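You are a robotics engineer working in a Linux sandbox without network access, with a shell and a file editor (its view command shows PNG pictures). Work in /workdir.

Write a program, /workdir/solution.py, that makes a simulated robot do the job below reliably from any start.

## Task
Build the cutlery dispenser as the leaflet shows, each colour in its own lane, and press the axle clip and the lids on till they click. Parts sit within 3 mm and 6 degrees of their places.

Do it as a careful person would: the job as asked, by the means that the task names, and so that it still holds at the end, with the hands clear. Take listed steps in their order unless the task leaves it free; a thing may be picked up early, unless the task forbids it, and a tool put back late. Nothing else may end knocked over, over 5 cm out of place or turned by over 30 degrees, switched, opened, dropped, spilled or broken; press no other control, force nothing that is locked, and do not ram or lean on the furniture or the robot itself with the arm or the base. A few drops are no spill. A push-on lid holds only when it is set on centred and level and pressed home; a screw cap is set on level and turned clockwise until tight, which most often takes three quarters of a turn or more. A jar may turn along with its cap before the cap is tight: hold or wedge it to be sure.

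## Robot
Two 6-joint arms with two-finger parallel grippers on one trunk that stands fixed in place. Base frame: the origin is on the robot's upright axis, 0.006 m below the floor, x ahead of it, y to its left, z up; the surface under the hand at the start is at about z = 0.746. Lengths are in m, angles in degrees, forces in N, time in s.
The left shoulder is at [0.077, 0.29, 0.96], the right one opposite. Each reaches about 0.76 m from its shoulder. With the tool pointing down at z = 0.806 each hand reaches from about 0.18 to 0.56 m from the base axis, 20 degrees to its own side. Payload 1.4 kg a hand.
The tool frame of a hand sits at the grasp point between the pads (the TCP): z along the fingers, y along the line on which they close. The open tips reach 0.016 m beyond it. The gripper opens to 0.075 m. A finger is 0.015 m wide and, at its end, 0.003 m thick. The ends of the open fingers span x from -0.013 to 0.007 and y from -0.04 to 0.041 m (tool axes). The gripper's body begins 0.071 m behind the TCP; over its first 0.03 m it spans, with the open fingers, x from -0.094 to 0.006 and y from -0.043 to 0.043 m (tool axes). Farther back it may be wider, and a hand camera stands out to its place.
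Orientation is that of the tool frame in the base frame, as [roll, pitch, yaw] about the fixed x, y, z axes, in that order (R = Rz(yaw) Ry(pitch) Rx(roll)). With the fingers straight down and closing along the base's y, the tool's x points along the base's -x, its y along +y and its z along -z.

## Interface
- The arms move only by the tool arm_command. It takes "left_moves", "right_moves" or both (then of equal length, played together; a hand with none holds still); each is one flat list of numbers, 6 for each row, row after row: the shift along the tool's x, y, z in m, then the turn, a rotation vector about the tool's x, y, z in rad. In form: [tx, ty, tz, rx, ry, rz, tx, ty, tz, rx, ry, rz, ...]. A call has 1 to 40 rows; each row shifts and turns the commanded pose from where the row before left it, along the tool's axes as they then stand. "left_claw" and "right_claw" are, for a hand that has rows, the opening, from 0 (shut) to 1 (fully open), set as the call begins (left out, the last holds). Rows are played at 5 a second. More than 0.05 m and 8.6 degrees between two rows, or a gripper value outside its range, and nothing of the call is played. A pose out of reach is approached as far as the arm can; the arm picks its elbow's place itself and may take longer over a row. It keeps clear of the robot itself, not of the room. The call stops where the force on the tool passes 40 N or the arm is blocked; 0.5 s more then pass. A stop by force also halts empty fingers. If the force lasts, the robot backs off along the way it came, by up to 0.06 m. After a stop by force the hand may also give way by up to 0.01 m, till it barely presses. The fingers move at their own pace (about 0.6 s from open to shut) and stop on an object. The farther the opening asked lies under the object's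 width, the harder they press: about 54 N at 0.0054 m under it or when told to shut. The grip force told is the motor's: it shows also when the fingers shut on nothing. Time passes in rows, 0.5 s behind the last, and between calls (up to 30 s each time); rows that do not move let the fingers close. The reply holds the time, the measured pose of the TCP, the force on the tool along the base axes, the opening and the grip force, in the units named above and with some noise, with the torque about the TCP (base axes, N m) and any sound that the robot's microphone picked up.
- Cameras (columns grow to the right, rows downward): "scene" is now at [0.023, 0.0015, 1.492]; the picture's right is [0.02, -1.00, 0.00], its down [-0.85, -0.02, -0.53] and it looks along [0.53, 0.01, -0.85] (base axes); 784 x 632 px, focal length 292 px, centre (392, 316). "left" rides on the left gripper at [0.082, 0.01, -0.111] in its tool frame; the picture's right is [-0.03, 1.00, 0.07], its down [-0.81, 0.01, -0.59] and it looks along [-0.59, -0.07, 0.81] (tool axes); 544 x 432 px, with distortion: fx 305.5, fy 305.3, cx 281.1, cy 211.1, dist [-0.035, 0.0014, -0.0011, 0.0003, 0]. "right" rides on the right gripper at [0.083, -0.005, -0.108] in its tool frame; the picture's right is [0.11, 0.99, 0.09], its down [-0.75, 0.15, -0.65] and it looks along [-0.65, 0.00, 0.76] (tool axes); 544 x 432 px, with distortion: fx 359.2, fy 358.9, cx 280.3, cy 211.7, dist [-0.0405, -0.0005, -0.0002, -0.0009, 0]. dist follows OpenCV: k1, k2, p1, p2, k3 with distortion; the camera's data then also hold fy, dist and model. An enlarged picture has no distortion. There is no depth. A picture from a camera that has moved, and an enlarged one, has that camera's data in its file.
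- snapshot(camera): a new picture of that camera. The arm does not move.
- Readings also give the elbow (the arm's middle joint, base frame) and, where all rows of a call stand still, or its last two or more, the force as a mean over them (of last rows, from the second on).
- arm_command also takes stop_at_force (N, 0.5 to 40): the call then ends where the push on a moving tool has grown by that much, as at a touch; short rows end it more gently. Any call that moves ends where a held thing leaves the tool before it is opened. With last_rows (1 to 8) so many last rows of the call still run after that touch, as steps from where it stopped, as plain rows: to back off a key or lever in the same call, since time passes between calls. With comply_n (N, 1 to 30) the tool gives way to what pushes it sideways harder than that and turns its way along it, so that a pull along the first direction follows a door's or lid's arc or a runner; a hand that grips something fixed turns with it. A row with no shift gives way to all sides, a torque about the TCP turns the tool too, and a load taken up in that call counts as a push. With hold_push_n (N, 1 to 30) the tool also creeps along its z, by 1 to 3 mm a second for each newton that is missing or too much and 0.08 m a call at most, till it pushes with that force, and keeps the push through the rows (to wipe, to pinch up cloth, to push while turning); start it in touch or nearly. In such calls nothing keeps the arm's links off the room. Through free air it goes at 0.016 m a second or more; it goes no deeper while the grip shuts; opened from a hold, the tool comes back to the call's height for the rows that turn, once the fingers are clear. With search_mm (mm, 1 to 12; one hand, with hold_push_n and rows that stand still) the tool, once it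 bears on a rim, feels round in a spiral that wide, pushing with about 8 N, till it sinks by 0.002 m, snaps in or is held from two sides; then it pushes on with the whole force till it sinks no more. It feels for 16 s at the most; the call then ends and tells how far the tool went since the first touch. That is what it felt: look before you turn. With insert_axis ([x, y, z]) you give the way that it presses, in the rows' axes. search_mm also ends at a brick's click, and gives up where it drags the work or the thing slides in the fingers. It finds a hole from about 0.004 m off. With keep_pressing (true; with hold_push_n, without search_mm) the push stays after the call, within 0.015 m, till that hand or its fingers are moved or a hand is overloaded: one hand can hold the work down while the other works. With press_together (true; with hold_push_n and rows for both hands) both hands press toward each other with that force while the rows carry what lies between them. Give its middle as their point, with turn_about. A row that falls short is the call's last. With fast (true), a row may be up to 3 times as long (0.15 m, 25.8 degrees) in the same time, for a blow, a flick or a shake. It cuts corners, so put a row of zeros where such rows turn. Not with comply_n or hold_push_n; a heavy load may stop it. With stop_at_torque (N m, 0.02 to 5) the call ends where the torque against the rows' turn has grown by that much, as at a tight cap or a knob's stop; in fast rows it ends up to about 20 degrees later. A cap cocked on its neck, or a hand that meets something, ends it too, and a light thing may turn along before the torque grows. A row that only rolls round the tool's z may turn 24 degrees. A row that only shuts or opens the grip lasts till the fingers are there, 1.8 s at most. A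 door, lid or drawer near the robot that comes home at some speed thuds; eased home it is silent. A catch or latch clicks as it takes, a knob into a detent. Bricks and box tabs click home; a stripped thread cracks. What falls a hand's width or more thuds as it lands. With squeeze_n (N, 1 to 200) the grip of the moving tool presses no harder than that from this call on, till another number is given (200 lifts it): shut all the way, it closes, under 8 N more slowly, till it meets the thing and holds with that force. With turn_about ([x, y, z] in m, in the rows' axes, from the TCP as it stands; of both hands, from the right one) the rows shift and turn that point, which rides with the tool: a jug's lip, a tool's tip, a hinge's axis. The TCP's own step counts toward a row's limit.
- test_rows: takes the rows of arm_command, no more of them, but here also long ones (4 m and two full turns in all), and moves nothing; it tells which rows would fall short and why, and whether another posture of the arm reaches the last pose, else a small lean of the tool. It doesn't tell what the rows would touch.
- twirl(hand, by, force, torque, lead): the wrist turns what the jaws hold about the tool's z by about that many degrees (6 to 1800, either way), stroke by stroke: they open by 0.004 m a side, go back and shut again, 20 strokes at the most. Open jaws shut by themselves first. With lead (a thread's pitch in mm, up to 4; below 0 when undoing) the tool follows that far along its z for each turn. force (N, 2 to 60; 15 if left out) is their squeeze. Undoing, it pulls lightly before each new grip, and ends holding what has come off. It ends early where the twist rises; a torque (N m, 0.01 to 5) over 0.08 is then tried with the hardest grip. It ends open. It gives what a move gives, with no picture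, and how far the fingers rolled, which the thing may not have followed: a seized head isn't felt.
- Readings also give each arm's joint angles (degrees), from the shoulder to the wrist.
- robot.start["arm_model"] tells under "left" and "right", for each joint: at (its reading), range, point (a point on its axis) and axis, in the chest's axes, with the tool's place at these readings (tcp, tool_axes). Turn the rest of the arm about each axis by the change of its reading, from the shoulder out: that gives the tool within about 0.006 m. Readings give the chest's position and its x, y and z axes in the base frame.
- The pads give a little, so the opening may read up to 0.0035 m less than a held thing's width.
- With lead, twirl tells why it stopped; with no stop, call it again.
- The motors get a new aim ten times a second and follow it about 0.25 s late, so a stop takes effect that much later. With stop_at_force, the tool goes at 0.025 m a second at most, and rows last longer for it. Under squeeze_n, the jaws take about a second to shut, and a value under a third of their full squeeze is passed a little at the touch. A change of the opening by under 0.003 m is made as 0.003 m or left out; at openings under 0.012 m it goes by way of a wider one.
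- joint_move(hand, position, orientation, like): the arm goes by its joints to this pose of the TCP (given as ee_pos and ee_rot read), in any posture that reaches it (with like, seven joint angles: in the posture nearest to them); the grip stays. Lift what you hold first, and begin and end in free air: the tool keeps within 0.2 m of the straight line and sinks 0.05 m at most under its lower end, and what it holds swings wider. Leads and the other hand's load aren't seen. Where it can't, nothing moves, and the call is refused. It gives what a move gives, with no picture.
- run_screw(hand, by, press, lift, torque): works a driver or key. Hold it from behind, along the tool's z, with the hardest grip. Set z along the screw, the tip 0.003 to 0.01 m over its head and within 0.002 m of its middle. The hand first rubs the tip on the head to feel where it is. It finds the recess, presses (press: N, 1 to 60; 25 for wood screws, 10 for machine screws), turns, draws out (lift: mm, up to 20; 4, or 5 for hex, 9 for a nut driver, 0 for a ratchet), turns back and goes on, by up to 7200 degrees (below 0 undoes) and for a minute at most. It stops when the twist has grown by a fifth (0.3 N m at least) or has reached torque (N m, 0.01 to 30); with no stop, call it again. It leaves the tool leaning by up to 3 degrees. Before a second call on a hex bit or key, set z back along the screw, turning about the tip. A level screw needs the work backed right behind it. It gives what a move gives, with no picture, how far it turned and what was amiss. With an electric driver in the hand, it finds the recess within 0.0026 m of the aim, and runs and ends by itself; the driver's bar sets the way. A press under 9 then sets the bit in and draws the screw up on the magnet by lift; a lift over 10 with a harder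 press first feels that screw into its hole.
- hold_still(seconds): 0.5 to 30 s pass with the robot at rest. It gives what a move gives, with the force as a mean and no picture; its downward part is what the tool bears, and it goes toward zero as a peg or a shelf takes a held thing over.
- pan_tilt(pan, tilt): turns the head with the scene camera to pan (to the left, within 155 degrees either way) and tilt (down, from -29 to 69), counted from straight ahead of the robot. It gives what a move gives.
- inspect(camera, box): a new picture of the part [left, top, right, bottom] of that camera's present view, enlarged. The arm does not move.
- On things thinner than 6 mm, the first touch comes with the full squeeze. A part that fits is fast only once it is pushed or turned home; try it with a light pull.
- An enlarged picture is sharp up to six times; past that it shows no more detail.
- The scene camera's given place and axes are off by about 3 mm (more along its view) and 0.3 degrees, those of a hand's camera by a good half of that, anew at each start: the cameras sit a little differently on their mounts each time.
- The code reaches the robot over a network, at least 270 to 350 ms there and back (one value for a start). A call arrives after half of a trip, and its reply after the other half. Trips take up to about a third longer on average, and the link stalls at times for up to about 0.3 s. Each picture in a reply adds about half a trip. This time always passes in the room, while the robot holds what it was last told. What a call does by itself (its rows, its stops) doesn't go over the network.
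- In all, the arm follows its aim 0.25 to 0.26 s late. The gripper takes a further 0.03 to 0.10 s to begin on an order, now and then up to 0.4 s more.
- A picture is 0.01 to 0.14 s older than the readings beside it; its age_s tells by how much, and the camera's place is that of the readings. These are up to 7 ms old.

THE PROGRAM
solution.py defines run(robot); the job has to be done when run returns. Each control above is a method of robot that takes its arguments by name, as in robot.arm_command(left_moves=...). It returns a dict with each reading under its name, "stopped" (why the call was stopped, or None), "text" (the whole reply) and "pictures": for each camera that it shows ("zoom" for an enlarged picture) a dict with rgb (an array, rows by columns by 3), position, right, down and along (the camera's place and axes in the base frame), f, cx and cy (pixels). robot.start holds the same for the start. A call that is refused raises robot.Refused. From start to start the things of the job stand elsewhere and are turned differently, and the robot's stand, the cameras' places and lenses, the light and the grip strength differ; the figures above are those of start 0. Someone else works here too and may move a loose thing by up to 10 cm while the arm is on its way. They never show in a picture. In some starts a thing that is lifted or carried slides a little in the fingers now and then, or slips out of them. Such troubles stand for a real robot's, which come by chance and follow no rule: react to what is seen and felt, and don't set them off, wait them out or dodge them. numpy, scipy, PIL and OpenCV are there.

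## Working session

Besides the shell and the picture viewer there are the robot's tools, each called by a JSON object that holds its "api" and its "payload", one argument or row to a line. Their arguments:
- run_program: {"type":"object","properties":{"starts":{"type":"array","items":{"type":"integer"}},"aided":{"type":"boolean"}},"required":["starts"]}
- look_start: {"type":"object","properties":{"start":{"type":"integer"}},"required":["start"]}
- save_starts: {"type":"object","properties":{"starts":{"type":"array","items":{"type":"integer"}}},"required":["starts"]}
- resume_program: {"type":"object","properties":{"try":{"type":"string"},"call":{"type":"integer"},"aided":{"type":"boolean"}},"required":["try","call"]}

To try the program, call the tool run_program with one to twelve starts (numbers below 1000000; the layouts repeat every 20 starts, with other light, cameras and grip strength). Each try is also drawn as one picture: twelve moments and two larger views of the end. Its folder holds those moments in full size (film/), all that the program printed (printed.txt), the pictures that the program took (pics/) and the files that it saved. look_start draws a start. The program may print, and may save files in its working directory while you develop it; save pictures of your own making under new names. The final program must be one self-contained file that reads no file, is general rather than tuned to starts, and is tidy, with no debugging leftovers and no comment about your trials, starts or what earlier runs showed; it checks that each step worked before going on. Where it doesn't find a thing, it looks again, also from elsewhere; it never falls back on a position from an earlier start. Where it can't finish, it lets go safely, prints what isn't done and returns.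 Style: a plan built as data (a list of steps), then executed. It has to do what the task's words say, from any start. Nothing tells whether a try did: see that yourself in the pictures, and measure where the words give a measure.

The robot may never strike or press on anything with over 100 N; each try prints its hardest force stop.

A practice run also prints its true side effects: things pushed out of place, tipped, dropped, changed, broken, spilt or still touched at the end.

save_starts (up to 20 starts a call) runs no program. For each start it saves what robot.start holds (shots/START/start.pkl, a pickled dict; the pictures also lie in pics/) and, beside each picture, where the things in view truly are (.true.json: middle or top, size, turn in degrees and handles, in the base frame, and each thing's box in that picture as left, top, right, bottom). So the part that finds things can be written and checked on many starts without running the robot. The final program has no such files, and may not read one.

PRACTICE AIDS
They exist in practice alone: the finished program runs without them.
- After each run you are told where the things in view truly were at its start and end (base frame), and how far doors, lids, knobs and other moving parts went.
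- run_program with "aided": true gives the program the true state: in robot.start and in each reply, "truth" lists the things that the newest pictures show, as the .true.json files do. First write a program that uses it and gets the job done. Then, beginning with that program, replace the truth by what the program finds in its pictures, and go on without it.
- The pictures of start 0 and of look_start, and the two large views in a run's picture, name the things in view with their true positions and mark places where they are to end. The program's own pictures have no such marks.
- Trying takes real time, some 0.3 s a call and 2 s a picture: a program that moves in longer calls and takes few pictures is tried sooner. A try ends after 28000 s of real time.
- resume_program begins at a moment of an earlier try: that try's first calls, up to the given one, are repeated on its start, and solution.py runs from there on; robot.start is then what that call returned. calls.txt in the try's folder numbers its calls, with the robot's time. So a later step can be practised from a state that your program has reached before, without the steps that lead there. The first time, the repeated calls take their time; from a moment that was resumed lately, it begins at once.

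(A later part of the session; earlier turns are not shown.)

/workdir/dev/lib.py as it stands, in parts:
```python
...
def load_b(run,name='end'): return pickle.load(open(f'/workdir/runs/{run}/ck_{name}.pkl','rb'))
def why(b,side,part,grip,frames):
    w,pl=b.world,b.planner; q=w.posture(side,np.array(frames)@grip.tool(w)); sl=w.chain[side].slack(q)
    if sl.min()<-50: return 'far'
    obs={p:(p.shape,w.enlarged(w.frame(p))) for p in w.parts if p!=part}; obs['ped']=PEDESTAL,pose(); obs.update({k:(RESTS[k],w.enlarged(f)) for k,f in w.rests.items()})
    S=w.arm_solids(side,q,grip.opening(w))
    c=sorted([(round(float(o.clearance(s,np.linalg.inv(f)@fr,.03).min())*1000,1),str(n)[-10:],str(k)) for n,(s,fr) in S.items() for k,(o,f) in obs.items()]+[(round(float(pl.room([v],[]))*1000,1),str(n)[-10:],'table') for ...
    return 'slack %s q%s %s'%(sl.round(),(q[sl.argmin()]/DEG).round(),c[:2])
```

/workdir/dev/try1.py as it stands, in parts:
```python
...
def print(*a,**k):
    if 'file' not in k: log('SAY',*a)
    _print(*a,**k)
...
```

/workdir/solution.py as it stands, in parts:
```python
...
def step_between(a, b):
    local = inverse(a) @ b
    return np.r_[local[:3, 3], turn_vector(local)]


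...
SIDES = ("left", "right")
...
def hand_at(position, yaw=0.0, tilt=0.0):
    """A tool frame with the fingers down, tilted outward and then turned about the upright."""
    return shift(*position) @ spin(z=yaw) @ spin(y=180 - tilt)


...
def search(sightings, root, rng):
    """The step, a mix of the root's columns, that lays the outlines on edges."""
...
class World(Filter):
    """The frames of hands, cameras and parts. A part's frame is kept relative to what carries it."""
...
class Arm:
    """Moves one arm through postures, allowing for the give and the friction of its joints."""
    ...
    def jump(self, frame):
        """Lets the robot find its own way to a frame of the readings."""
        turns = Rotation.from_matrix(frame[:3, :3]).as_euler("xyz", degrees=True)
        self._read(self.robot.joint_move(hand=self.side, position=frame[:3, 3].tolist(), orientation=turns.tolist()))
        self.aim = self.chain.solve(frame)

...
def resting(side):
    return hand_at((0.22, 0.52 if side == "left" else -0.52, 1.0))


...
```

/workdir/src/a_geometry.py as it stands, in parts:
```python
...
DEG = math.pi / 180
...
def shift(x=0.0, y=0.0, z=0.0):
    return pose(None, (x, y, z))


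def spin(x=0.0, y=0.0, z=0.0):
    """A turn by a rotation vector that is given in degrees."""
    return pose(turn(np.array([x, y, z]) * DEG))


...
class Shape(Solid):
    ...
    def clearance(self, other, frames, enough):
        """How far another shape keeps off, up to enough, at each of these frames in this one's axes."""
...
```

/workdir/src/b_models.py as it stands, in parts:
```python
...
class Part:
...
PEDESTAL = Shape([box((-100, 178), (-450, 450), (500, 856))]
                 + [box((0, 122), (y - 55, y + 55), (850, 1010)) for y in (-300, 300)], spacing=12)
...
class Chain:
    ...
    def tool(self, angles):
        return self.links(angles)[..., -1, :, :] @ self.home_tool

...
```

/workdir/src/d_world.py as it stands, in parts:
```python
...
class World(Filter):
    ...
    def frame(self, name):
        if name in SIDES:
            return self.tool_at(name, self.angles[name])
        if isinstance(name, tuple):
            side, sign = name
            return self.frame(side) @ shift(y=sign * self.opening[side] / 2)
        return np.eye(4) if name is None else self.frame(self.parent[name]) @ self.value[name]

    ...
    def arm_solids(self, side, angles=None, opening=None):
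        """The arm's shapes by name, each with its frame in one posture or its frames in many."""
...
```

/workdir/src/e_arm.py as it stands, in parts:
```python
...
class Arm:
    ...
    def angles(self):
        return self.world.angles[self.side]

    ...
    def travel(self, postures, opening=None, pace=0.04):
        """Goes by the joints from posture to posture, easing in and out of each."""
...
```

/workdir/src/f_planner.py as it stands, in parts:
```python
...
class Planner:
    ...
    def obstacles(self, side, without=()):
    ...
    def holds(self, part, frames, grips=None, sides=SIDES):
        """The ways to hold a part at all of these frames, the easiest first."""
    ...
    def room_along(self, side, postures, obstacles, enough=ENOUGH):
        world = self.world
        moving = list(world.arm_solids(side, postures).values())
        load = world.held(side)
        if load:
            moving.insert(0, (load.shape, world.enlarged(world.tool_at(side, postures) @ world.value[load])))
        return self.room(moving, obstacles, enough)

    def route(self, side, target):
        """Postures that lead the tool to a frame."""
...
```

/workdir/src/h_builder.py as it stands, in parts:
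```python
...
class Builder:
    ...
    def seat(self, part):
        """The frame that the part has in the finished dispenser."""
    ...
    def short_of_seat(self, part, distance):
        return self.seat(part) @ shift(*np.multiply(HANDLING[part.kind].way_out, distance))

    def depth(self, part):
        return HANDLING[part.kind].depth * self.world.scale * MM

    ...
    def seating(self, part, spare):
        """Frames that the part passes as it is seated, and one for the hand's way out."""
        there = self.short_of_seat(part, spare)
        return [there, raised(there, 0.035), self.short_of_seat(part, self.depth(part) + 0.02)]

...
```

```bash
cd /workdir && sed -n '/^class World/,/def fit/p' src/d_world.py | head -230
```

```text
class World(Filter):
    """The frames of hands, cameras and parts. A part's frame is kept relative to what carries it."""

    DRIFT = np.array([0.13, 0.13, 0.18, 0.2, 0.16, 0.14]) * DEG
    BACKLASH = np.array([0.15, 0, 0, 0, 0.06, 0.05]) * DEG
    SAG = np.array([0, 0.5, 0.5, 2, 4, 0]) * DEG
    GOOD_MATCH, SURE_MATCH = 0.5, 0.7

    def __init__(self, start):
        super().__init__()
        self.rng = np.random.default_rng(0)
        self.parent = {"table": None, "scene camera": None}
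        self.chain, self.angles, self.opening, self.mount, self.backlash = {}, {}, {}, {}, {}
        self.rests = {}
        self.reset("scale", np.ones(1), [0.05])
        self.reset("table", shift(z=0.742), spreads((0, 0, 8), (0.15, 0.15, 0)))
        for side in SIDES:
            self._add_arm(side, start)

    def _add_arm(self, side, start):
        chain = self.chain[side] = Chain(start["arm_model"][side], start["chest position"])
        self.angles[side] = np.radians(start[f"{side}_joint angles"])[JOINTS]
        self.backlash[side] = np.zeros(6)
        self.reset((side, "offsets"), np.zeros(6), np.array([0.6, 0.6, 0.6, 3.5, 1.8, 3]) * DEG)
        self.reset((side, "drift"), np.zeros(6), self.DRIFT)
        self.reset((side, "sag"), self.SAG, self.SAG)
        self.reset((side, "base"), shift(*chain.points[0]), np.zeros(6))
        # The readings are about right at the fingertips, however far the wrist's angles are off.
        at_tips = np.linalg.solve(twists(shift(*chain.home_tool[:3, 3])), chain.screws(chain.HOME))
        at_tips[3:] = at_tips[:, :3] = 0
        self.redefine((side, "base"), self.value[side, "base"], -at_tips @ self.picker((side, "offsets")))
        self.loosen((side, "base"), spreads((4, 6, 3), (0.25, 0.3, 0)))
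        self.read_arm(side, start)
        self.mount[side] = inverse(chain.tool(self.angles[side])) @ camera_frame(start["pictures"][side])
        self.parent[f"{side} camera"] = side
        self.reset(f"{side} camera", self.mount[side], spreads((1.7, 1.7, 3), 0.2))

    # ---- readings

    def read_arm(self, side, reply):
        rotation = Rotation.from_euler("xyz", reply[f"{side}_ee_rot"], degrees=True).as_matrix()
        self.opening[side] = reply[f"{side}_gripper_width"]
        self._read_tool(side, pose(rotation, reply[f"{side}_ee_pos"]), np.radians(reply[f"{side}_joint angles"])[JOINTS])

    def read_view(self, view):
        if view.camera in SIDES:
            self._read_tool(view.camera, view.given @ inverse(self.mount[view.camera]), self.angles[view.camera])
        elif "scene camera" not in self.value:
            self.reset("scene camera", view.given, spreads((3, 3, 5), 0.3))

    def _read_tool(self, side, frame, angles):
        chain, key = self.chain[side], (side, "drift")
        tool = chain.tool(angles)
        weights = 1 / spreads(0.1, 0.05)
        rates = np.linalg.solve(twists(tool), chain.screws(angles)) * weights[:, None]
        angles = angles + np.linalg.solve(rates.T @ rates + np.eye(6) / (0.3 * DEG) ** 2,
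                                          rates.T @ (weights * step_between(tool, frame)))
        travel, self.angles[side] = angles - self.angles[side], angles
        self.backlash[side] = np.clip(self.backlash[side] - 0.7 * travel, -self.BACKLASH, self.BACKLASH)
        moved = np.maximum(np.abs(travel) - 0.08 * DEG, 0)
        memory = np.exp(-moved.sum() / (60 * DEG) - np.minimum(moved, self.BACKLASH) / (1.5 * DEG))
        self.redefine(key, memory * self.value[key], memory[:, None] * self.picker(key))
        self.loosen(key, self.DRIFT * np.sqrt(1 - memory ** 2))

    # ---- frames

    @property
    def scale(self):
        return self.value["scale"][0]

    @property
    def parts(self):
        return [name for name in self.parent if isinstance(name, Part)]

    def sized(self, frame):
        """A frame whose position is in the kit's nominal millimetres, in metres."""
        return pose(frame[:3, :3], frame[:3, 3] * self.scale * MM)

    def levers(self, side, angles):
        """The lever on which the hand's weight works at each joint."""
        chain = self.chain[side]
        screws = chain.screws(angles)
        return -(screws[:3].T + np.cross(screws[3:].T, carry(chain.tool(angles), [-0.04, 0, -0.09])))[:, 2]

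    def joint_errors(self, side, angles):
        return (self.value[side, "offsets"] + self.value[side, "drift"] + self.backlash[side]
                + self.value[side, "sag"] * self.levers(side, angles))

    def footing(self, side):
        return self.value[side, "base"] @ shift(*-self.chain[side].points[0])

    def posture(self, side, tools):
        """The readings at which the tool truly is at a frame, or at each of some frames close together."""
        true = self.chain[side].solve(inverse(self.footing(side)) @ tools)
        return true - self.joint_errors(side, np.nan_to_num(true.reshape(-1, 6)[-1]) - self.value[side, "offsets"])

    def links(self, side, angles):
        errors = self.joint_errors(side, np.reshape(angles, (-1, 6))[-1])
        return self.footing(side) @ self.chain[side].links(angles + errors)

    def tool_at(self, side, angles):
        return self.links(side, angles)[..., -1, :, :] @ self.chain[side].home_tool

    def frame(self, name):
        if name in SIDES:
            return self.tool_at(name, self.angles[name])
        if isinstance(name, tuple):
            side, sign = name
            return self.frame(side) @ shift(y=sign * self.opening[side] / 2)
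        return np.eye(4) if name is None else self.frame(self.parent[name]) @ self.value[name]

    def jacobian(self, name):
        """How a frame moves in the base frame with each of the filter's entries."""
        if name is None:
            return np.zeros((6, len(self.covariance)))
        if isinstance(name, tuple):
            return self.jacobian(name[0])
        if name not in SIDES:
            return self.jacobian(self.parent[name]) + twists(self.frame(name)) @ self.picker(name)
        angles = self.angles[name]
        by_joint = twists(self.footing(name)) @ self.chain[name].screws(angles + self.joint_errors(name, angles))
        joints = (self.picker((name, "offsets")) + self.picker((name, "drift"))
                  + self.levers(name, angles)[:, None] * self.picker((name, "sag")))
        return by_joint @ joints + twists(self.value[name, "base"]) @ self.picker((name, "base"))

    def doubt(self, name, relative_to, point=(0, 0, 0)):
        """The standard deviations of a point's place and of the turn, along the other frame's axes."""
        axes = pose(self.frame(relative_to)[:3, :3], carry(self.frame(name), point))
        rates = np.linalg.solve(twists(axes), self.jacobian(name) - self.jacobian(relative_to))
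        return np.sqrt(np.abs(np.diag(rates @ self.covariance @ rates.T)))

    def place(self, part, frame, sigmas):
        self.parent[part] = "table"
        self.reset(part, inverse(self.frame("table")) @ frame, np.zeros(6))
        self.unsettle(part, sigmas)

    def unsettle(self, part, sigmas, axes=None):
        """Adds doubt along and about some axes; if none are given, upright ones through the part's middle."""
        frame = self.frame(part)
        axes = shift(*carry(frame, part.shape.middle * self.scale)) if axes is None else axes
        self.loosen(part, np.linalg.solve(twists(frame), twists(axes)) * sigmas)

    def attach(self, part, carrier):
        frame = self.frame(part)
        self.redefine(part, inverse(self.frame(carrier)) @ frame,
                      np.linalg.solve(twists(frame), self.jacobian(part) - self.jacobian(carrier)))
        self.parent[part] = carrier

    def relabel(self, part, likeness):
        """Gives the part another of the frames in which it looks the same."""
        self.redefine(part, self.value[part] @ likeness, twists(inverse(likeness)) @ self.picker(part))

    def forget(self, part):
        self.parent.pop(part, None)

    def held(self, side):
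        return next((part for part in self.parts if self.parent[part] == side), None)

    # ---- solids

    def enlarged(self, frames):
        return frames * [self.scale, self.scale, self.scale, 1]

    def hand_solids(self, side, tool, opening):
        solids = {(side, sign): (shape, tool @ shift(y=sign * opening / 2)) for sign, shape in FINGERS.items()}
        return {**solids, (side, "palm"): (PALM, tool), f"{side} camera": (CAMERA_CASE, tool @ self.mount[side])}

    def arm_solids(self, side, angles=None, opening=None):
        """The arm's shapes by name, each with its frame in one posture or its frames in many."""
        chain = self.chain[side]
        links = self.links(side, self.angles[side] if angles is None else angles)
        solids = self.hand_solids(side, links[..., -1, :, :] @ chain.home_tool,
                                  self.opening[side] if opening is None else opening)
        for joint, shape in LIMBS.items():
            solids[side, "limb", joint] = shape, links[..., joint, :, :] @ shift(*chain.points[joint])
        return solids

    def solids(self):
        parts = {part: (part.shape, self.enlarged(self.frame(part))) for part in self.parts}
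        return {**parts, **self.arm_solids("left"), **self.arm_solids("right")}

    def overlaps(self, part):
        inside = carry(self.frame(part), (part.shape.probes + part.shape.middle) / 2 * self.scale)
        return any(known.shape.distance(carry(inverse(self.frame(known)), inside) / self.scale).min() < -4 * MM
                   for known in self.parts if known not in (part, TRAY))

    # ---- pictures

    def hidden(self, camera, eye, points, solids):
        """For each point, whether one of the solids lies between it and a camera at that place."""
        covered = np.zeros(len(points), bool)
        for name, (shape, frame) in solids.items():
            if name != f"{camera} camera" and len(points):
                margin = -0.4 if isinstance(name, Part) else 1.0 if shape in FINGERS.values() else 4.0
                shape, margin = (RAIL, 0) if name == (camera, "palm") else (shape, margin)
                back = np.linalg.inv(frame)
                covered |= shape.hides(carry(back, eye[:3, 3]), carry(back, points), margin * MM)
        return covered

    def outline(self, view, name, solids):
        eye = self.frame(f"{view.camera} camera")
        others = {key: solid for key, solid in solids.items() if key != name}
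        hidden = functools.partial(self.hidden, view.camera, eye, solids=others)
        if isinstance(name, Part):
            return Outline(view, eye, name.shape, self.frame(name), self.scale, name.colour, hidden)
        return Outline(view, eye, FINGERS[name[1]], self.frame(name), 1.0, "plain", hidden)

    def _sightings(self, views, names):
        solids, sightings = self.solids(), []
        for view, name in itertools.product(views, names):
            outline = self.outline(view, name, solids)
            if len(outline) >= 12:
                moves = self.jacobian(name) - self.jacobian(f"{view.camera} camera")
                sightings.append(Sighting(name, outline, np.vstack([moves, self.picker("scale") * isinstance(name, Part)])))
        return sightings

    def fit(self, views, names, keep=True):
```

```bash
cd /workdir && cat > tmp/a.py <<'E'
exec(open('dev/lib.py').read())
b=load_b('023_start22','put_in_green_lever'); w=b.world
print(w.angles['left']/DEG, w.frame('left'), w.frame('left camera')[:3,3], w.frame('right')[:3,3], w.chain['left'].limits/DEG)
T=w.chain['left'].tool(w.angles['left']); print(T, (T@w.mount['left'])[:3,3])
for n,(s,f) in w.arm_solids('left').items(): print(n,PEDESTAL.clearance(s,f[None],.2))
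import glob
n=sorted(glob.glob('runs/023_start22/v/*_0.pkl'))[-1]
b=load_b('023_start22','put_in_blue_lever'); w=b.world; p=Part('lever','blue')
for h in b.planner.holds(p,b.seating(p,0))[:8]:
    fr=b.seating(p,0); print(h.side,round(h.cost,1),h.grip.corner[:3,2],why(b,h.side,p,h.grip,fr))
    for o in (1,-1):
        e=b.short_of_seat(p,b.depth(p)+.014)@shift(-.0025,-.002*o,.006)@spin(x=-3.5*o); print('   ',o,why(b,h.side,p,h.grip,[e]))
E
python3 tmp/a.py
```

```text
[ 70.3   11.03 119.02  29.81 133.06  60.6 ] [[-0.7   0.05  0.71  0.25]
 [ 0.04  1.   -0.03 -0.01]
 [-0.71  0.01 -0.7   0.89]
 [ 0.    0.    0.    1.  ]] [0.11 0.01 0.9 ] [ 0.41 -0.03  0.8 ] [[-148.  173.]
 [ -88.  118.]
 [  20.  175.]
 [ -88.   88.]
 [   2.  178.]
 [-118.  118.]]
[[-0.69  0.02  0.73  0.26]
 [ 0.03  1.   -0.01 -0.  ]
 [-0.73  0.01 -0.69  0.89]
 [ 0.    0.    0.    1.  ]] [0.12 0.01 0.9 ]
('left', 1) [0.05]
('left', -1) [0.05]
('left', 'palm') [0.05]
left camera [0.03]
('left', 'limb', 1) [-0.03]
('left', 'limb', 2) [0.12]
('left', 'limb', 3) [0.09]
right 0.0 [ 0.34  0.   -0.94] slack [59. 53. 51.] q[30. 36. 85. 37. 96. 15.] [(-39.9, "'limb', 1)", 'ped'), (3.4, "ight', -1)", 'stand')]
    1 slack [49.] q[ 31.  36.  84.  39. 100.  15.] [(-39.2, "'limb', 1)", 'ped'), (17.5, "right', 1)", 'orange lever')]
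    -1 slack [54.] q[29. 34. 88. 34. 93. 15.] [(-38.4, "'limb', 1)", 'ped'), (14.5, "right', 1)", 'orange lever')]
right 0.1 [ 0.26  0.   -0.97] slack [51. 44. 43.] q[29. 40. 77. 45. 94. 15.] [(-38.2, "'limb', 1)", 'ped'), (3.1, "ight', -1)", 'stand')]
    1 slack [41.] q[31. 41. 76. 47. 98. 15.] [(-38.7, "'limb', 1)", 'ped'), (17.5, "right', 1)", 'orange lever')]
    -1 slack [45.] q[28. 39. 80. 43. 91. 14.] [(-37.3, "'limb', 1)", 'ped'), (14.5, "right', 1)", 'orange lever')]
right 0.1 [ 0.42  0.   -0.91] slack [67. 61. 59.] q[31. 32. 92. 29. 98. 15.] [(-39.8, "'limb', 1)", 'ped'), (3.9, "ight', -1)", 'stand')]
    1 slack [58.] q[ 32.  32.  91.  30. 102.  15.] [(-37.0, "'limb', 1)", 'ped'), (17.5, "right', 1)", 'orange lever')]
    -1 slack [62.] q[30. 30. 95. 26. 95. 15.] [(-38.5, "'limb', 1)", 'ped'), (14.5, "right', 1)", 'orange lever')]
right 0.1 [ 0.5   0.   -0.87] slack [72. 69. 68.] q[ 32.  28.  99.  20. 100.  15.] [(-37.8, "'limb', 1)", 'ped'), (4.0, "ight', -1)", 'stand')]
    1 slack [66.] q[ 33.  29.  99.  22. 104.  15.] [(-37.0, "'limb', 1)", 'ped'), (17.5, "right', 1)", 'orange lever')]
    -1 slack [70.] q[ 31.  27. 102.  18.  97.  16.] [(-38.5, "'limb', 1)", 'ped'), (14.5, "right', 1)", 'orange lever')]
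right 0.2 [ 0.57  0.   -0.82] slack [65. 68. 69.] q[ 33.  30. 110.   4. 102.  15.] [(-37.8, "'limb', 1)", 'ped'), (4.6, "ight', -1)", 'stand')]
    1 slack [70.] q[ 34.  26. 105.  14. 106.  14.] [(-37.0, "'limb', 1)", 'ped'), (17.6, "right', 1)", 'orange lever')]
    -1 slack [67.] q[ 32.  24. 108.  10.  99.  16.] [(-38.6, "'limb', 1)", 'ped'), (14.5, "right', 1)", 'orange lever')]
right 0.2 [ 0.64  0.   -0.77] slack [59. 62. 63.] q[ 34.  28. 116.  -5. 104.  14.] [(-37.8, "'limb', 1)", 'ped'), (5.1, "ight', -1)", 'stand')]
    1 slack [63.] q[ 35.  23. 112.   5. 108.  13.] [(-37.0, "'limb', 1)", 'ped'), (17.4, "right', 1)", 'orange lever')]
    -1 slack [61.] q[ 33.  22. 114.   2. 101.  16.] [(-38.5, "'limb', 1)", 'ped'), (14.5, "right', 1)", 'orange lever')]
right 0.3 [ 0.71  0.   -0.71] slack [54. 56. 57.] q[ 35.  27. 121. -14. 107.  14.] [(-37.7, "'limb', 1)", 'ped'), (5.1, "ight', -1)", 'stand')]
    1 slack [58.] q[ 36.  21. 117.  -3. 110.  13.] [(-37.3, "'limb', 1)", 'ped'), (16.9, "right', 1)", 'orange lever')]
    -1 slack [55.] q[ 33.  20. 120.  -7. 104.  15.] [(-38.4, "'limb', 1)", 'ped'), (14.5, "right', 1)", 'orange lever')]
right 0.4 [ 0.77  0.   -0.64] slack [49. 51. 51.] q[ 35.  26. 126. -23. 109.  13.] [(-37.8, "'limb', 1)", 'ped'), (5.1, "ight', -1)", 'stand')]
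    1 slack [52.] q[ 37.  20. 123. -13. 112.  11.] [(-37.8, "'limb', 1)", 'ped'), (16.6, "right', 1)", 'orange lever')]
    -1 slack [50.] q[ 34.  19. 125. -16. 106.  15.] [(-38.2, "'limb', 1)", 'ped'), (14.5, "right', 1)", 'orange lever')]
```

```bash
cd /workdir && cat > tmp/a.py <<'E'
exec(open('dev/lib.py').read())
b=load_b('023_start22','put_in_blue_lever'); w=b.world; p=Part('lever','blue')
for h in b.planner.holds(p,b.seating(p,0),sides=['left'])[:4]:
    fr=b.seating(p,0); print(h.side,round(h.cost,1),h.grip.corner[:3,2],why(b,h.side,p,h.grip,fr)[:60])
    for o in (1,-1):
        e=b.short_of_seat(p,b.depth(p)+.014)@shift(-.0025,-.002*o,.006)@spin(x=-3.5*o); print('   ',o,why(b,h.side,p,h.grip,[e])[:60])
print(np.sign(b.seat(p)[:2, 1] @ (b.seat(p)[:2, 3] - w.chain['left'].points[0, :2])))
E
python3 tmp/a.py; ls dev
```

```text
left 0.4 [ 0.77  0.   -0.64] slack [44. 44. 44.] q[ 53.  54.  72.  25. 134.  51.] [(-49.8
    1 slack [45.] q[ 52.  48.  73.  27. 133.  52.] [(-46.1, "'limb
    -1 slack [42.] q[ 53.  53.  64.  37. 136.  51.] [(-48.9, "'limb
left 0.4 [ 0.82  0.   -0.57] slack [39. 39. 39.] q[ 54.  53.  77.  18. 139.  50.] [(-49.2
    1 slack [41.] q[ 54.  47.  78.  20. 137.  51.] [(-45.6, "'limb
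    -1 slack [37.] q[ 54.  51.  71.  29. 141.  49.] [(-47.8, "'limb
left 0.5 [ 0.71  0.   -0.71] slack [46. 43. 42.] q[ 51.  53.  62.  39. 130.  52.] [(-51.2
    1 slack [48.] q[ 51.  50.  68.  34. 128.  53.] [(-47.1, "'limb
    -1 slack [37.] q[ 52.  55.  57.  45. 132.  52.] [(-50.7, "'limb
left 0.8 [ 0.64  0.   -0.77] slack [40. 36. 35.] q[ 50.  55.  55.  47. 125.  53.] [(-53.0
    1 slack [42.] q[ 50.  52.  62.  41. 124.  54.] [(-48.7, "'limb
    -1 slack [29.] q[ 51.  59.  49.  53. 127.  53.] [(-53.4, "'limb
-1.0
F.json
am.py
am2.py
am3.py
ba.pkl
ba.py
ba2.py
base.py
bp.py
clip1.py
common.py
e1.py
e2.py
e3.py
e4.py
e5.py
ed.py
fing.py
fr.py
fr2.py
fric.py
harness.py
lib.py
mont.py
mv.py
mv2.py
p4.py
pnp.pkl
pr.py
probe.py
r1.py
r2.py
s1.py
shapes.py
t1.py
t2.py
try1.py
v1.py
v2.py
x.py
x2.py
x3.py
```

View /workdir/runs/023_start22/film.png

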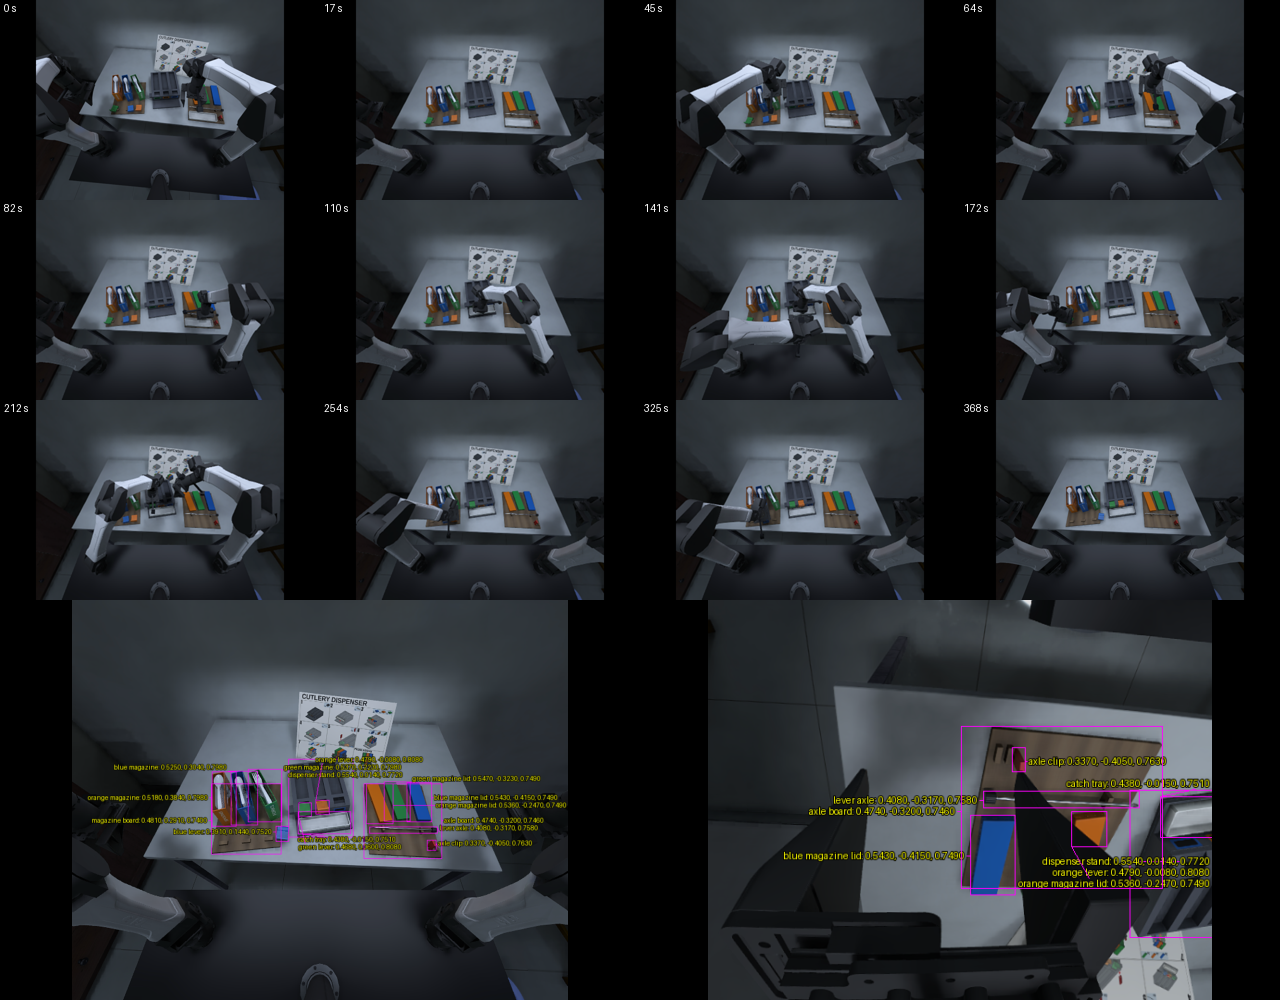

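```bash
cd /workdir && cat mk.sh && cat > dev/keep.py <<'E'
import re
def run(robot):
    w=World(robot.start); side='left'; ch=w.chain[side]
    arms={s:Arm(robot,w,s) for s in SIDES}
    arms['right'].jump(resting('right'))
    a=arms[side]
    a.jump(hand_at((.42,.2,1.0),0,40))
    T0=ch.tool(a.aim)
    for yaw,tilt in ((0,45),(0,65),(-45,55)):
      for y in (0,0.06,0.12):
        out=[]
        for z in (0.80,0.84,0.86,0.88,0.9,0.93,1.0):
            att=hand_at((0,0,0),yaw,tilt); c=(att@w.mount[side])[:3,3]
            xs=np.arange(0.26,0.06,-0.01)
            fr=[T0]+[shift(*(np.array([x,y,z])-c))@att for x in xs]
            rows=np.ravel([step_between(p,q) for p,q in zip(fr,fr[1:])]).tolist()
            r=robot.test_rows(left_moves=rows)
            m=re.search(r"row (\d+): the arm would meet",r['text'])
            out.append('%.2f'%xs[int(m.group(1))-1] if m else '-' if 'short' not in r['text'] else '?')
            if y==0 and z==0.9 and tilt==45: print(r['text'][:500])
        print(yaw,tilt,y,out)
E
cat src/*.py dev/keep.py > solution.py
```

```text
#!/bin/sh
# mk.sh [devscript [RUN checkpoint]]
cd /workdir; if [ -n "$1" ]; then cat src/*.py dev/common.py dev/harness.py dev/$1.py > solution.py; else cat src/*.py > solution.py; fi
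if [ -n "$2" ]; then echo "CK=('$2','$3'); CK_N=${4:-99}" >> solution.py; grep CHECKPOINT runs/$2/log.txt | tr ' ' _ | grep "$3"; fi; python3 -m py_compile solution.py
```

{"api": "run_program", "payload": {
  "starts": [22],
  "aided": true
}}

```text
start 22: the program ran to its end; ended at 23 s after 65 calls; force stops 0; side effects: none; picture: runs/024_start22/film.png
truly, at the start (base frame, m): dispenser stand middle [0.554, 0.014, 0.772], turned -81.0 degrees; catch tray middle [0.342, -0.284, 0.752], turned 87.0 degrees; green lever middle [0.356, 0.379, 0.758], turned -100.0 degrees; green magazine middle [0.535, 0.222, 0.798], turned -60.0 degrees; orange lever middle [0.375, 0.195, 0.758], turned -84.0 degrees; orange magazine middle [0.517, 0.383, 0.798], turned -74.0 degrees; blue lever middle [0.365, 0.255, 0.758], turned -74.0 degrees; blue magazine middle [0.523, 0.303, 0.798], turned -70.0 degrees; lever axle middle [0.408, -0.317, 0.758], turned 177.0 degrees; green magazine lid middle [0.547, -0.323, 0.749], turned -84.0 degrees; orange magazine lid middle [0.536, -0.247, 0.749], turned 99.0 degrees; blue magazine lid middle [0.543, -0.415, 0.749], turned 89.0 degrees; axle clip middle [0.337, -0.405, 0.763], turned 97.0 degrees; axle board middle [0.474, -0.32, 0.746], turned -93.0 degrees; magazine board middle [0.479, 0.29, 0.74], turned -84.0 degrees
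truly, at the end (base frame, m): dispenser stand middle [0.554, 0.014, 0.772], turned -81.0 degrees; catch tray middle [0.342, -0.284, 0.752], turned 87.0 degrees; green lever middle [0.356, 0.379, 0.758], turned -100.0 degrees; green magazine middle [0.535, 0.222, 0.798], turned -60.0 degrees; orange lever middle [0.375, 0.195, 0.758], turned -84.0 degrees; orange magazine middle [0.517, 0.383, 0.798], turned -74.0 degrees; blue lever middle [0.365, 0.255, 0.758], turned -74.0 degrees; blue magazine middle [0.523, 0.303, 0.798], turned -70.0 degrees; lever axle middle [0.408, -0.317, 0.758], turned 177.0 degrees; green magazine lid middle [0.547, -0.323, 0.749], turned -84.0 degrees; orange magazine lid middle [0.536, -0.247, 0.749], turned 99.0 degrees; blue magazine lid middle [0.543, -0.415, 0.749], turned 89.0 degrees; axle clip middle [0.337, -0.405, 0.763], turned 97.0 degrees; magazine board middle [0.479, 0.29, 0.74], turned -84.0 degrees; axle board middle [0.474, -0.32, 0.746], turned -93.0 degrees
every row is in reach
0 45 0 ['0.18', '0.18', '0.18', '-', '-', '-', '-']
0 45 0.06 ['0.18', '0.18', '0.18', '-', '-', '-', '-']
0 45 0.12 ['0.18', '0.18', '0.18', '-', '-', '-', '-']
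0 65 0 ['0.18', '0.18', '0.18', '-', '-', '-', '-']
0 65 0.06 ['0.18', '0.18', '0.18', '-', '-', '-', '-']
0 65 0.12 ['0.18', '0.18', '0.18', '-', '-', '-', '-']
-45 55 0 ['0.18', '0.18', '0.18', '-', '-', '-', '-']
-45 55 0.06 ['0.18', '0.18', '0.18', '-', '-', '-', '-']
-45 55 0.12 ['0.18', '0.18', '0.18', '-', '-', '-', '-']
```

```bash
cd /workdir && grep -E 'CHECKP|SEATED|SAY|TEXT' runs/023_start20/log.txt | cut -c1-200
```

```text
  76  CHECKPOINT put_in_tray call 36
 140    SEATED tray True [-1.1 -0.8  0.1 -0.7  0.4 -0.1] true [ 0.6 -0.6  0.4 -0.   0.   0. ]
 140  CHECKPOINT put_in_green lever call 70
 215    SEATED green lever True [-0.7  1.   0.6  1.3 -0.4  1.2] true [ 0.7 -0.9  0.9 -0.  -0.  -0. ]
 215  CHECKPOINT put_in_orange lever call 105
 305    SEATED orange lever True [-0.1  0.8  0.4  1.  -0.9 -0.4] true [-148.   393.8  -44.1   -0.    -0.   -27. ]
 305  CHECKPOINT put_in_blue lever call 151
 517  SAY put in the blue lever: the blue lever does not go in
 680    SEATED blue lever True [ 0.4 -0.6  0.6  0.9 -1.6  1. ] true [-141.9  552.7  -44.1    0.     0.    -4. ]
 680  CHECKPOINT thread_axle call 396
 802  SAY thread the axle: the right arm is not where it was sent
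 812  SAY thread the axle: the right arm is not where it was sent
 853    SEATED axle True [-0.8  1.  -1.   0.6 -0.2  0.7] true [ -0.1 201.6  -0.6  89.5  -0.  156.2]
 853  CHECKPOINT snap_on_clip call 475
 862  SAY snap on the clip: no grip serves for the clip
 862  SAY snap on the clip: no grip serves for the clip
 862  SAY snap on the clip: no grip serves for the clip
 862  SAY snap on the clip: no grip serves for the clip
 862  SAY snap on the clip: no grip serves for the clip
 862  SAY snap on the clip: no grip serves for the clip
 862  SAY Not done: snap on the clip; put in the blue magazine; put in the orange magazine; put in the green magazine; press on the green lid; press on the orange lid; press on the blue lid
 862  CHECKPOINT end call 482
```

```bash
cd /workdir && cat > tmp/a.py <<'E'
exec(open('dev/lib.py').read())
b=load_b('023_start22','put_in_green_lever'); w=b.world; a=b.arms['left']
P=b.planner.route('left',resting('left')); print(np.array(P)/DEG)
def f(path,*_):
    for q in path[:12]:
        T=a.chain.tool(q); print((q/DEG).round(),(T[:3,3]*1e3).round(),((T@w.mount['left'])[:3,3]*1e3).round(),round(b.planner.room_along('left',q[None],b.planner.obstacles('left'),.1),3))
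a.follow=f; a.travel(P)
E
python3 tmp/a.py; ./lg 023_start20 330 440 'fit' | head -70
```

```text
[[ 92.08   6.93 101.32  72.11 137.29  90.04]
 [-67.92  -7.26 106.99  81.35  91.92 -66.79]
 [-46.41   7.05  92.72  81.29  91.9  -45.29]]
[ 72.  11. 118.  33. 133.  63.] [249.  -6. 898.] [111.   4. 910.] 0.033
[ 76.  10. 115.  40. 134.  68.] [229. -11. 911.] [ 90.  -1. 925.] 0.032
[ 81.   9. 110.  51. 135.  75.] [198. -14. 934.] [ 59.  -3. 947.] 0.036
[ 87.   8. 106.  62. 136.  83.] [168. -12. 958.] [ 29.  -0. 970.] 0.041
[ 90.   7. 103.  69. 137.  88.] [150.  -8. 975.] [ 11.   4. 986.] 0.051
[ 92.   7. 101.  72. 137.  90.] [141.  -5. 983.] [  3.   7. 994.] 0.05
[ 89.   7. 101.  72. 136.  87.] [156.   4. 983.] [ 17.  13. 996.] 0.047
[ 85.   6. 102.  73. 135.  83.] [172.  15. 982.] [ 34.  20. 999.] 0.043
[ 80.   6. 102.  73. 134.  78.] [192.  30. 982.] [  54.   31. 1003.] 0.036
[ 74.   5. 102.  73. 132.  72.] [215.  52. 982.] [  78.   47. 1009.] 0.033
[ 66.   5. 102.  74. 130.  64.] [240.  83. 983.] [ 106.   71. 1019.] 0.037
[ 56.   4. 103.  74. 127.  55.] [265. 122. 984.] [ 135.  102. 1031.] 0.037
 330 mv l 3 F [-1 0 3] 
 332 mv l 2 F [0 1 1] 
 334 mv l 2 F [0 1 0] 
 336 mv l 2 F [1 1 -1] 
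 336 settled 0.78
 336 close_on left blue lever grip([-35 0 -3] z[0.77 0 -0.64] c0.8)
 337 fingers (0, 200) 0.0374 54.2
 337 lift left
 338 mv l 1 T0 F [-1 1 -3] [-141.5 557.4 -33.6 0.5 0 -3]
 340 mv l 2 T0 F [1 1 -3] [-144 555 -25.4 -0.1 0.6 -3]
 342 mv l 3 T0 F [0 0 -3] [-143 554.9 -2.7 0.1 0.3 -3.1]
 342 insert left blue lever
 354 mv l 41 F [1 1 2] [-4.5 -1.2 43.6 3 -0.1 -0.3]
 354 post_lookout left blue lever 0.0000
 360 mv r 19 F [-3 1 1] 
 360 watch [-2.8 -2 43.5 3 -0.8 -0.5] sd [0.6 0.7 0.4 0.6 0.6 0.8]
 364 mv l 4 F [-1 1 1] [-4 0.9 25.4 3.5 -0.1 -0.1]
 364 watch [-4.3 0.2 25 3.6 -0.1 -0.3] sd [0.5 0.6 0.4 0.4 0.5 0.7]
 367 mv l 2 F [0 0 2] [-1.7 1.5 26.3 3.8 -0.9 0.2]
 368 mv l 2 F [0 0 1] [-1.4 2.1 26.5 3.5 -1.1 0.7]
 370 mv l 2 F [-2 1 0] [-2.8 3.2 25.1 3.9 -0.7 0.6]
 372 mv l 2 F [-2 3 1] [-2.7 3.2 24.8 4 -0.7 0.5]
 374 mv l 2 F [-1 -2 -1] [-2.6 2 26.1 4.2 -0.7 -0.2]
 374 settled 0.17
 374 watch [-3.2 1.9 24.4 4.4 -0.5 -0.3] sd [0.5 0.5 0.3 0.4 0.5 0.6]
 377 mv l 2 T0 F [-4 4 2] [0.3 1.3 22.3 4 -1.5 0.4]
 378 mv l 2 T0 F [-5 4 5] [0.5 0.2 21.7 3.5 -1.5 0.5]
 380 mv l 2 T0 F [-8 7 7] [0.6 0.1 21.2 3.5 -1.5 0.6]
 380 slide_in left blue lever 0.0000
 382 mv l 2 T0 F [-3 5 4] [1.7 -1.5 20.4 2.5 -1.8 1.3]
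 384 mv l 2 T0 F [-3 4 4] [1.5 -1.4 20.2 2.5 -1.8 1.2]
 385 mv l 2 T1 F [-4 3 5] [1.6 -1.2 20 2.5 -1.7 1.3]
 387 mv l 2 T2 F [0 1 3] [-1.9 -0.5 7.6 2.8 -0.4 1.1]
 388 mv l 2 T0 F [-3 3 3] [0.6 -0.6 5.9 3 -1.2 1.2]
 390 mv l 2 T0 F [-4 4 4] [0.6 -0.6 5.5 3 -1.2 1.2]
 392 mv l 2 T1 F [-4 4 6] [0.6 -0.4 5.4 3.1 -1.2 1.3]
 394 mv l 2 T2 F [-3 2 6] [0.3 -0.2 5 3.1 -1.1 1.3]
 395 mv l 2 T2 F [-5 5 7] [-0.7 -2.6 4.9 2.9 -1 1]
 397 mv l 2 T2 F [-6 5 7] [1.3 0.1 4.9 3.3 -1.6 1.5]
 397 watch [1.7 -0.4 6.7 3.1 -1.5 1.6] sd [0.5 0.4 0.4 0.4 0.5 0.6]
 402 mv l 8 T0 F [3 -5 -1] [-0.6 -2.9 35.5 0.1 -0.2 -0.1]
 402 watch [-1 -1.6 33.2 0.2 -0.2 -0.3] sd [0.4 0.4 0.4 0.3 0.4 0.6]
 405 mv l 2 F [-4 5 0] [-2.4 4.1 23.3 3.5 0.1 0]
 405 watch [-1.4 4.9 23.7 3.5 0.2 0.1] sd [0.5 0.4 0.3 0.3 0.4 0.6]
 408 mv l 2 F [0 0 -3] [-1.6 0.9 30.1 3.1 0.4 -0.5]
 410 mv l 2 F [-1 2 0] [-3.8 2.9 22.9 3.7 1.1 -0.4]
 411 mv l 2 F [3 -4 -1] [-2.7 2.8 25.9 3.5 0.6 -0.1]
 411 settled 0.81
 411 watch [-3.1 3 24.4 3.7 0.7 -0.1] sd [0.4 0.4 0.3 0.3 0.4 0.5]
 414 mv l 2 F [4 -5 -1] [-2.2 2 27.4 3.3 0.3 -0.1]
 414 settled 0.62
 414 watch [-1.3 0.9 29.3 3.1 0.1 -0.2] sd [0.4 0.3 0.3 0.3 0.4 0.5]
 418 mv l 2 F [-3 5 0] [-2.9 2.8 21.5 3.7 0.5 0.3]
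 419 mv l 2 F [0 0 -2] [-3.7 3.9 23.1 4 0.8 0.2]
 421 mv l 2 F [2 -3 -2] [-3.3 3.1 24.1 3.7 0.6 0.3]
 423 mv l 2 F [3 -4 -1] [-2.4 2.3 25 3.5 0.4 0.2]
 423 settled 0.50
 424 mv l 2 T0 F [-2 3 1] [-1 0.6 21.6 3.2 0.1 0.3]
 426 mv l 2 T0 F [-2 5 1] [-2 -1.6 9.7 3.1 0.9 0]
 428 mv l 2 T0 F [-1 2 0] [-1.9 -1.6 9.9 3.1 0.8 0]
 428 slide_in left blue lever 0.0000
 429 mv l 2 T0 F [-3 5 2] [0.6 -1.1 5.5 3 0 0.8]
 431 mv l 2 T0 F [-3 4 4] [1 -0.8 5.2 3.1 -0.3 1]
 433 mv l 2 T0 F [-5 8 4] [0.9 -0.6 5 3.2 -0.2 1.1]
 434 mv l 2 T1 F [-6 7 4] [1.4 -0.4 4.8 3.1 -0.3 1.1]
 436 mv l 2 T2 F [-4 6 5] [0.8 -0.6 4.4 3.2 -0.2 1]
 438 mv l 2 T2 F [-4 9 7] [-0.1 -2.3 4.4 3 -0.2 0.8]
 439 mv l 2 T2 F [-4 6 5] [1.4 0.4 4.4 3.4 -0.6 1.3]
 439 watch [1.6 -0.6 6.3 3.2 -0.6 1.3] sd [0.5 0.3 0.4 0.3 0.5 0.5]
```

```bash
cd /workdir && ./lg 023_start20 397 397; ./lg 023_start20 439 439;  ./lg 023_start20 440 690 'fit|mv|settled' | head -70; cat vw
```

```text
 397 mv l 2 T2 F [-6 5 7] [1.3 0.1 4.9 3.3 -1.6 1.5]
 397 fit #79 stand 0.81 (r0.83/456 l0.78/326) d0.3 a0.0, green lev 0.77, orange le 0.79
 397 fit #79 blue leve 0.67 (r0.62/31 l0.69/60) d0.5 a0.2
 397 fit #79 blue leve 0.64 (r0.46/30 l0.76/63) d2.5 a3.9
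 397 watch [1.7 -0.4 6.7 3.1 -1.5 1.6] sd [0.5 0.4 0.4 0.4 0.5 0.6]
 439 mv l 2 T2 F [-4 6 5] [1.4 0.4 4.4 3.4 -0.6 1.3]
 439 fit #89 stand 0.81 (r0.83/458 l0.79/328) d0.1 a0.0, green lev 0.74, orange le 0.81
 439 fit #89 blue leve 0.67 (r0.63/29 l0.73/57) d0.4 a0.1
 439 fit #89 blue leve 0.67 (r0.54/30 l0.77/63) d2.4 a3.8
 439 watch [1.6 -0.6 6.3 3.2 -0.6 1.3] sd [0.5 0.3 0.4 0.3 0.5 0.5]
 444 watch [-1.5 -3.6 36.9 -0.4 -0.5 -0.3] sd [0.4 0.3 0.3 0.2 0.4 0.5]
 447 watch [0.1 2.4 30.6 3.1 -0.4 0.1] sd [0.4 0.3 0.3 0.2 0.4 0.5]
 452 watch [-2.6 1.7 26.5 3.2 0.7 0] sd [0.4 0.3 0.3 0.2 0.4 0.5]
 459 slide_in left blue lever 0.0000
 470 watch [1.5 -0.7 5.4 3.5 -0.4 0.8] sd [0.5 0.3 0.4 0.2 0.5 0.5]
 475 watch [-0.2 -1.6 34.1 -0.4 0.4 0.2] sd [0.4 0.3 0.4 0.2 0.5 0.5]
 478 watch [1.6 1 33 2.8 0.1 0.1] sd [0.4 0.3 0.3 0.2 0.5 0.5]
 490 watch [-3.3 3.6 24.4 3.4 1.1 0.7] sd [0.4 0.3 0.3 0.2 0.5 0.5]
 494 watch [-2.8 2.7 24.7 3.8 0.8 -0.1] sd [0.4 0.3 0.3 0.2 0.5 0.4]
 501 slide_in left blue lever 0.0000
 513 watch [1.5 -0.6 4.1 3.7 -0.3 0.8] sd [0.5 0.3 0.4 0.2 0.5 0.4]
 517 SAY put in the blue lever: the blue lever does not go in
 517 recover
 518 fingers (0, 200) 0.0374 54.1
 518 withdraw left
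 518 withdraw right
 518 put_in blue lever
 518 fetch blue lever
 518 insert left blue lever
 520 post_lookout left blue lever 0.0000
 523 watch [-0.5 3 41.4 3.5 -0.5 0.1] sd [0.5 0.3 0.4 0.2 0.5 0.4]
 527 watch [-0.1 0 31 2.9 -0.2 0] sd [0.5 0.3 0.4 0.2 0.5 0.4]
 535 watch [-3.8 2.3 25.3 3.8 0.6 0.2] sd [0.5 0.3 0.4 0.2 0.5 0.4]
 543 watch [-1.8 1.7 27.8 3.9 0.4 0] sd [0.5 0.3 0.3 0.2 0.4 0.4]
 550 slide_in left blue lever 0.0000
 562 watch [1.1 -0.5 4 3.3 -1.8 1.2] sd [0.5 0.3 0.4 0.2 0.6 0.4]
 566 watch [-2.1 -2.8 34.7 -0.3 0.4 0.2] sd [0.5 0.3 0.4 0.2 0.5 0.4]
 570 watch [-0.4 2.9 26.1 3.3 0.3 0.3] sd [0.5 0.3 0.3 0.2 0.4 0.4]
 573 watch [-4 1.7 24.8 3.6 0.8 -0.4] sd [0.5 0.3 0.3 0.2 0.5 0.4]
 578 watch [-1.6 1.7 27.4 3.4 0.3 0] sd [0.5 0.3 0.3 0.2 0.4 0.4]
 584 slide_in left blue lever 0.0000
 596 watch [0.4 -0.5 2.8 3 -1.5 1.2] sd [0.5 0.3 0.5 0.2 0.6 0.4]
 600 watch [-4.1 -2.2 30.3 0.2 0.7 -0.2] sd [0.5 0.3 0.4 0.2 0.5 0.4]
 604 watch [0.4 3.6 29.9 3.1 -0.4 0.2] sd [0.5 0.3 0.3 0.2 0.4 0.4]
 615 watch [-3.4 2.6 24.7 3.5 0.4 0] sd [0.5 0.3 0.3 0.2 0.5 0.4]
 618 watch [-3.4 2.3 25 3.4 0.2 0] sd [0.5 0.3 0.3 0.2 0.5 0.4]
 624 slide_in left blue lever 0.0000
 636 watch [0.1 -0.6 2.4 3.1 -0.7 1] sd [0.5 0.3 0.5 0.2 0.6 0.4]
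 641 watch [-2.3 -3.7 33.2 -0.1 0.3 -0.2] sd [0.5 0.3 0.4 0.2 0.5 0.3]
 644 watch [0.8 3.7 30.5 3.2 -0.5 0.2] sd [0.5 0.3 0.3 0.2 0.4 0.3]
 649 watch [-2.8 1.9 25.9 2.9 0.8 -0.3] sd [0.5 0.3 0.3 0.2 0.4 0.3]
 656 slide_in left blue lever 0.0000
 673 centre left blue lever
 673 watch [0.5 -0.5 1.6 3.5 -0.6 0.9] sd [0.5 0.3 0.5 0.2 0.6 0.3]
 673 let_go left stand
 676 push l [0 0 0] F [-2.7, 5.6, 2.3] tip [484.2 -128.5 821.2] rot [0.1 -0.2 -0.2] [1.2 -1.2 2.8 3.3 -0.7 0.9]
 678 fingers (np.float64(0.05028315508377956),) 0.0503 0.0
 678 check left blue lever
 680 find_again blue lever
 680 SEATED blue lever True [0.4 -0.6 0.6 0.9 -1.6 1] true [-141.9 552.7 -44.1 0 0 -4]
 680 CHECKPOINT thread_axle call 396
 680 thread axle
 680 fetch axle 0.1219
 680 take_stock
#!/bin/sh
cd /workdir/dev; python3 v1.py "$@"
```

```bash
cd /workdir && ./vw 023_start20 3 520 89r 90r 91r 89 90 91; sed -n '1,110p' src/b_models.py | grep -n -i -A14 'def lever\|def stand' | head -60
```

```text
20:def stand_shape():
21-    def between_lanes(half):
22-        borders = [-SIDE] + [lane + sign * half for lane in LANES[::-1] for sign in (-1, 1)] + [SIDE]
23-        return zip(borders[::2], borders[1::2])
24-
25-    wide, walls, rim = (-SIDE, SIDE), (DECK, TOP), (TRAY_Z, 12.2)
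26-    boss = [(0, DECK), (0, TOP), (-17.2, TOP), (FRONT, 64.7), (FRONT, DECK)]
27-    pieces = [box((FRONT, 198), wide, (0, DECK)), box((0, POCKET_FRONT), wide, walls),
28-              box((POCKET_BACK, 198), wide, walls), box((-25.4, 6.5), (SIDE, 124), (39.4, 55.1)),
29-              box((-101.5, FRONT), wide, (0, TRAY_Z)), box((-101.5, -97.8), wide, rim),
30-              box((-97.8, FRONT), (97, SIDE), rim), box((-97.8, FRONT), (-97, -SIDE), rim)]
31-    pieces += [box((POCKET_FRONT, POCKET_BACK), y, walls) for y in between_lanes(22.8)]
32-    pieces += [prism(boss, y) for y in between_lanes(20.6)]
33-    pieces += [box((FRONT, -18.9), (lane - 20.6, lane + 20.6), (DECK, 64.5)) for lane in LANES]
34-    return Shape(pieces, [lane_label(lane) for lane in LANES] + [ring(3.4, y, BORE_X, BORE_Z) for y in wide])
--
37:def lever_shape():
38-    wide = (-20, 20)
39-    hub = prism(rounded(8.7, 8.7, 3.2, 0)[:, :2], wide)
40-    return Shape([hub, box((-37.3, -8), wide, (0.2, 6.6)), box((-42.5, -37.3), wide, (0.2, 25))], spacing=1)
41-
42-
43-def magazine_shape():
44-    body = np.vstack([level(85.4, 19.6, 0), level(87.7, 21.9, 3), level(87.7, 21.9, MAGAZINE_HEIGHT)])
45-    windows = [rectangle((-49.7, 49.7), [y], (31.5, 88.1)) for y in (-21.9, 21.9)]
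46-    return Shape([body], [level(86, 20.2, MAGAZINE_HEIGHT)] + windows)
47-
48-
49-def clip_shape():
50-    thick = (-2.9, 2.9)
51-    prong = np.array([(2.5, 12.8), (10.55, 12.8), (9.1, 0), (3.8, 0), (2.5, 1.4)])
```

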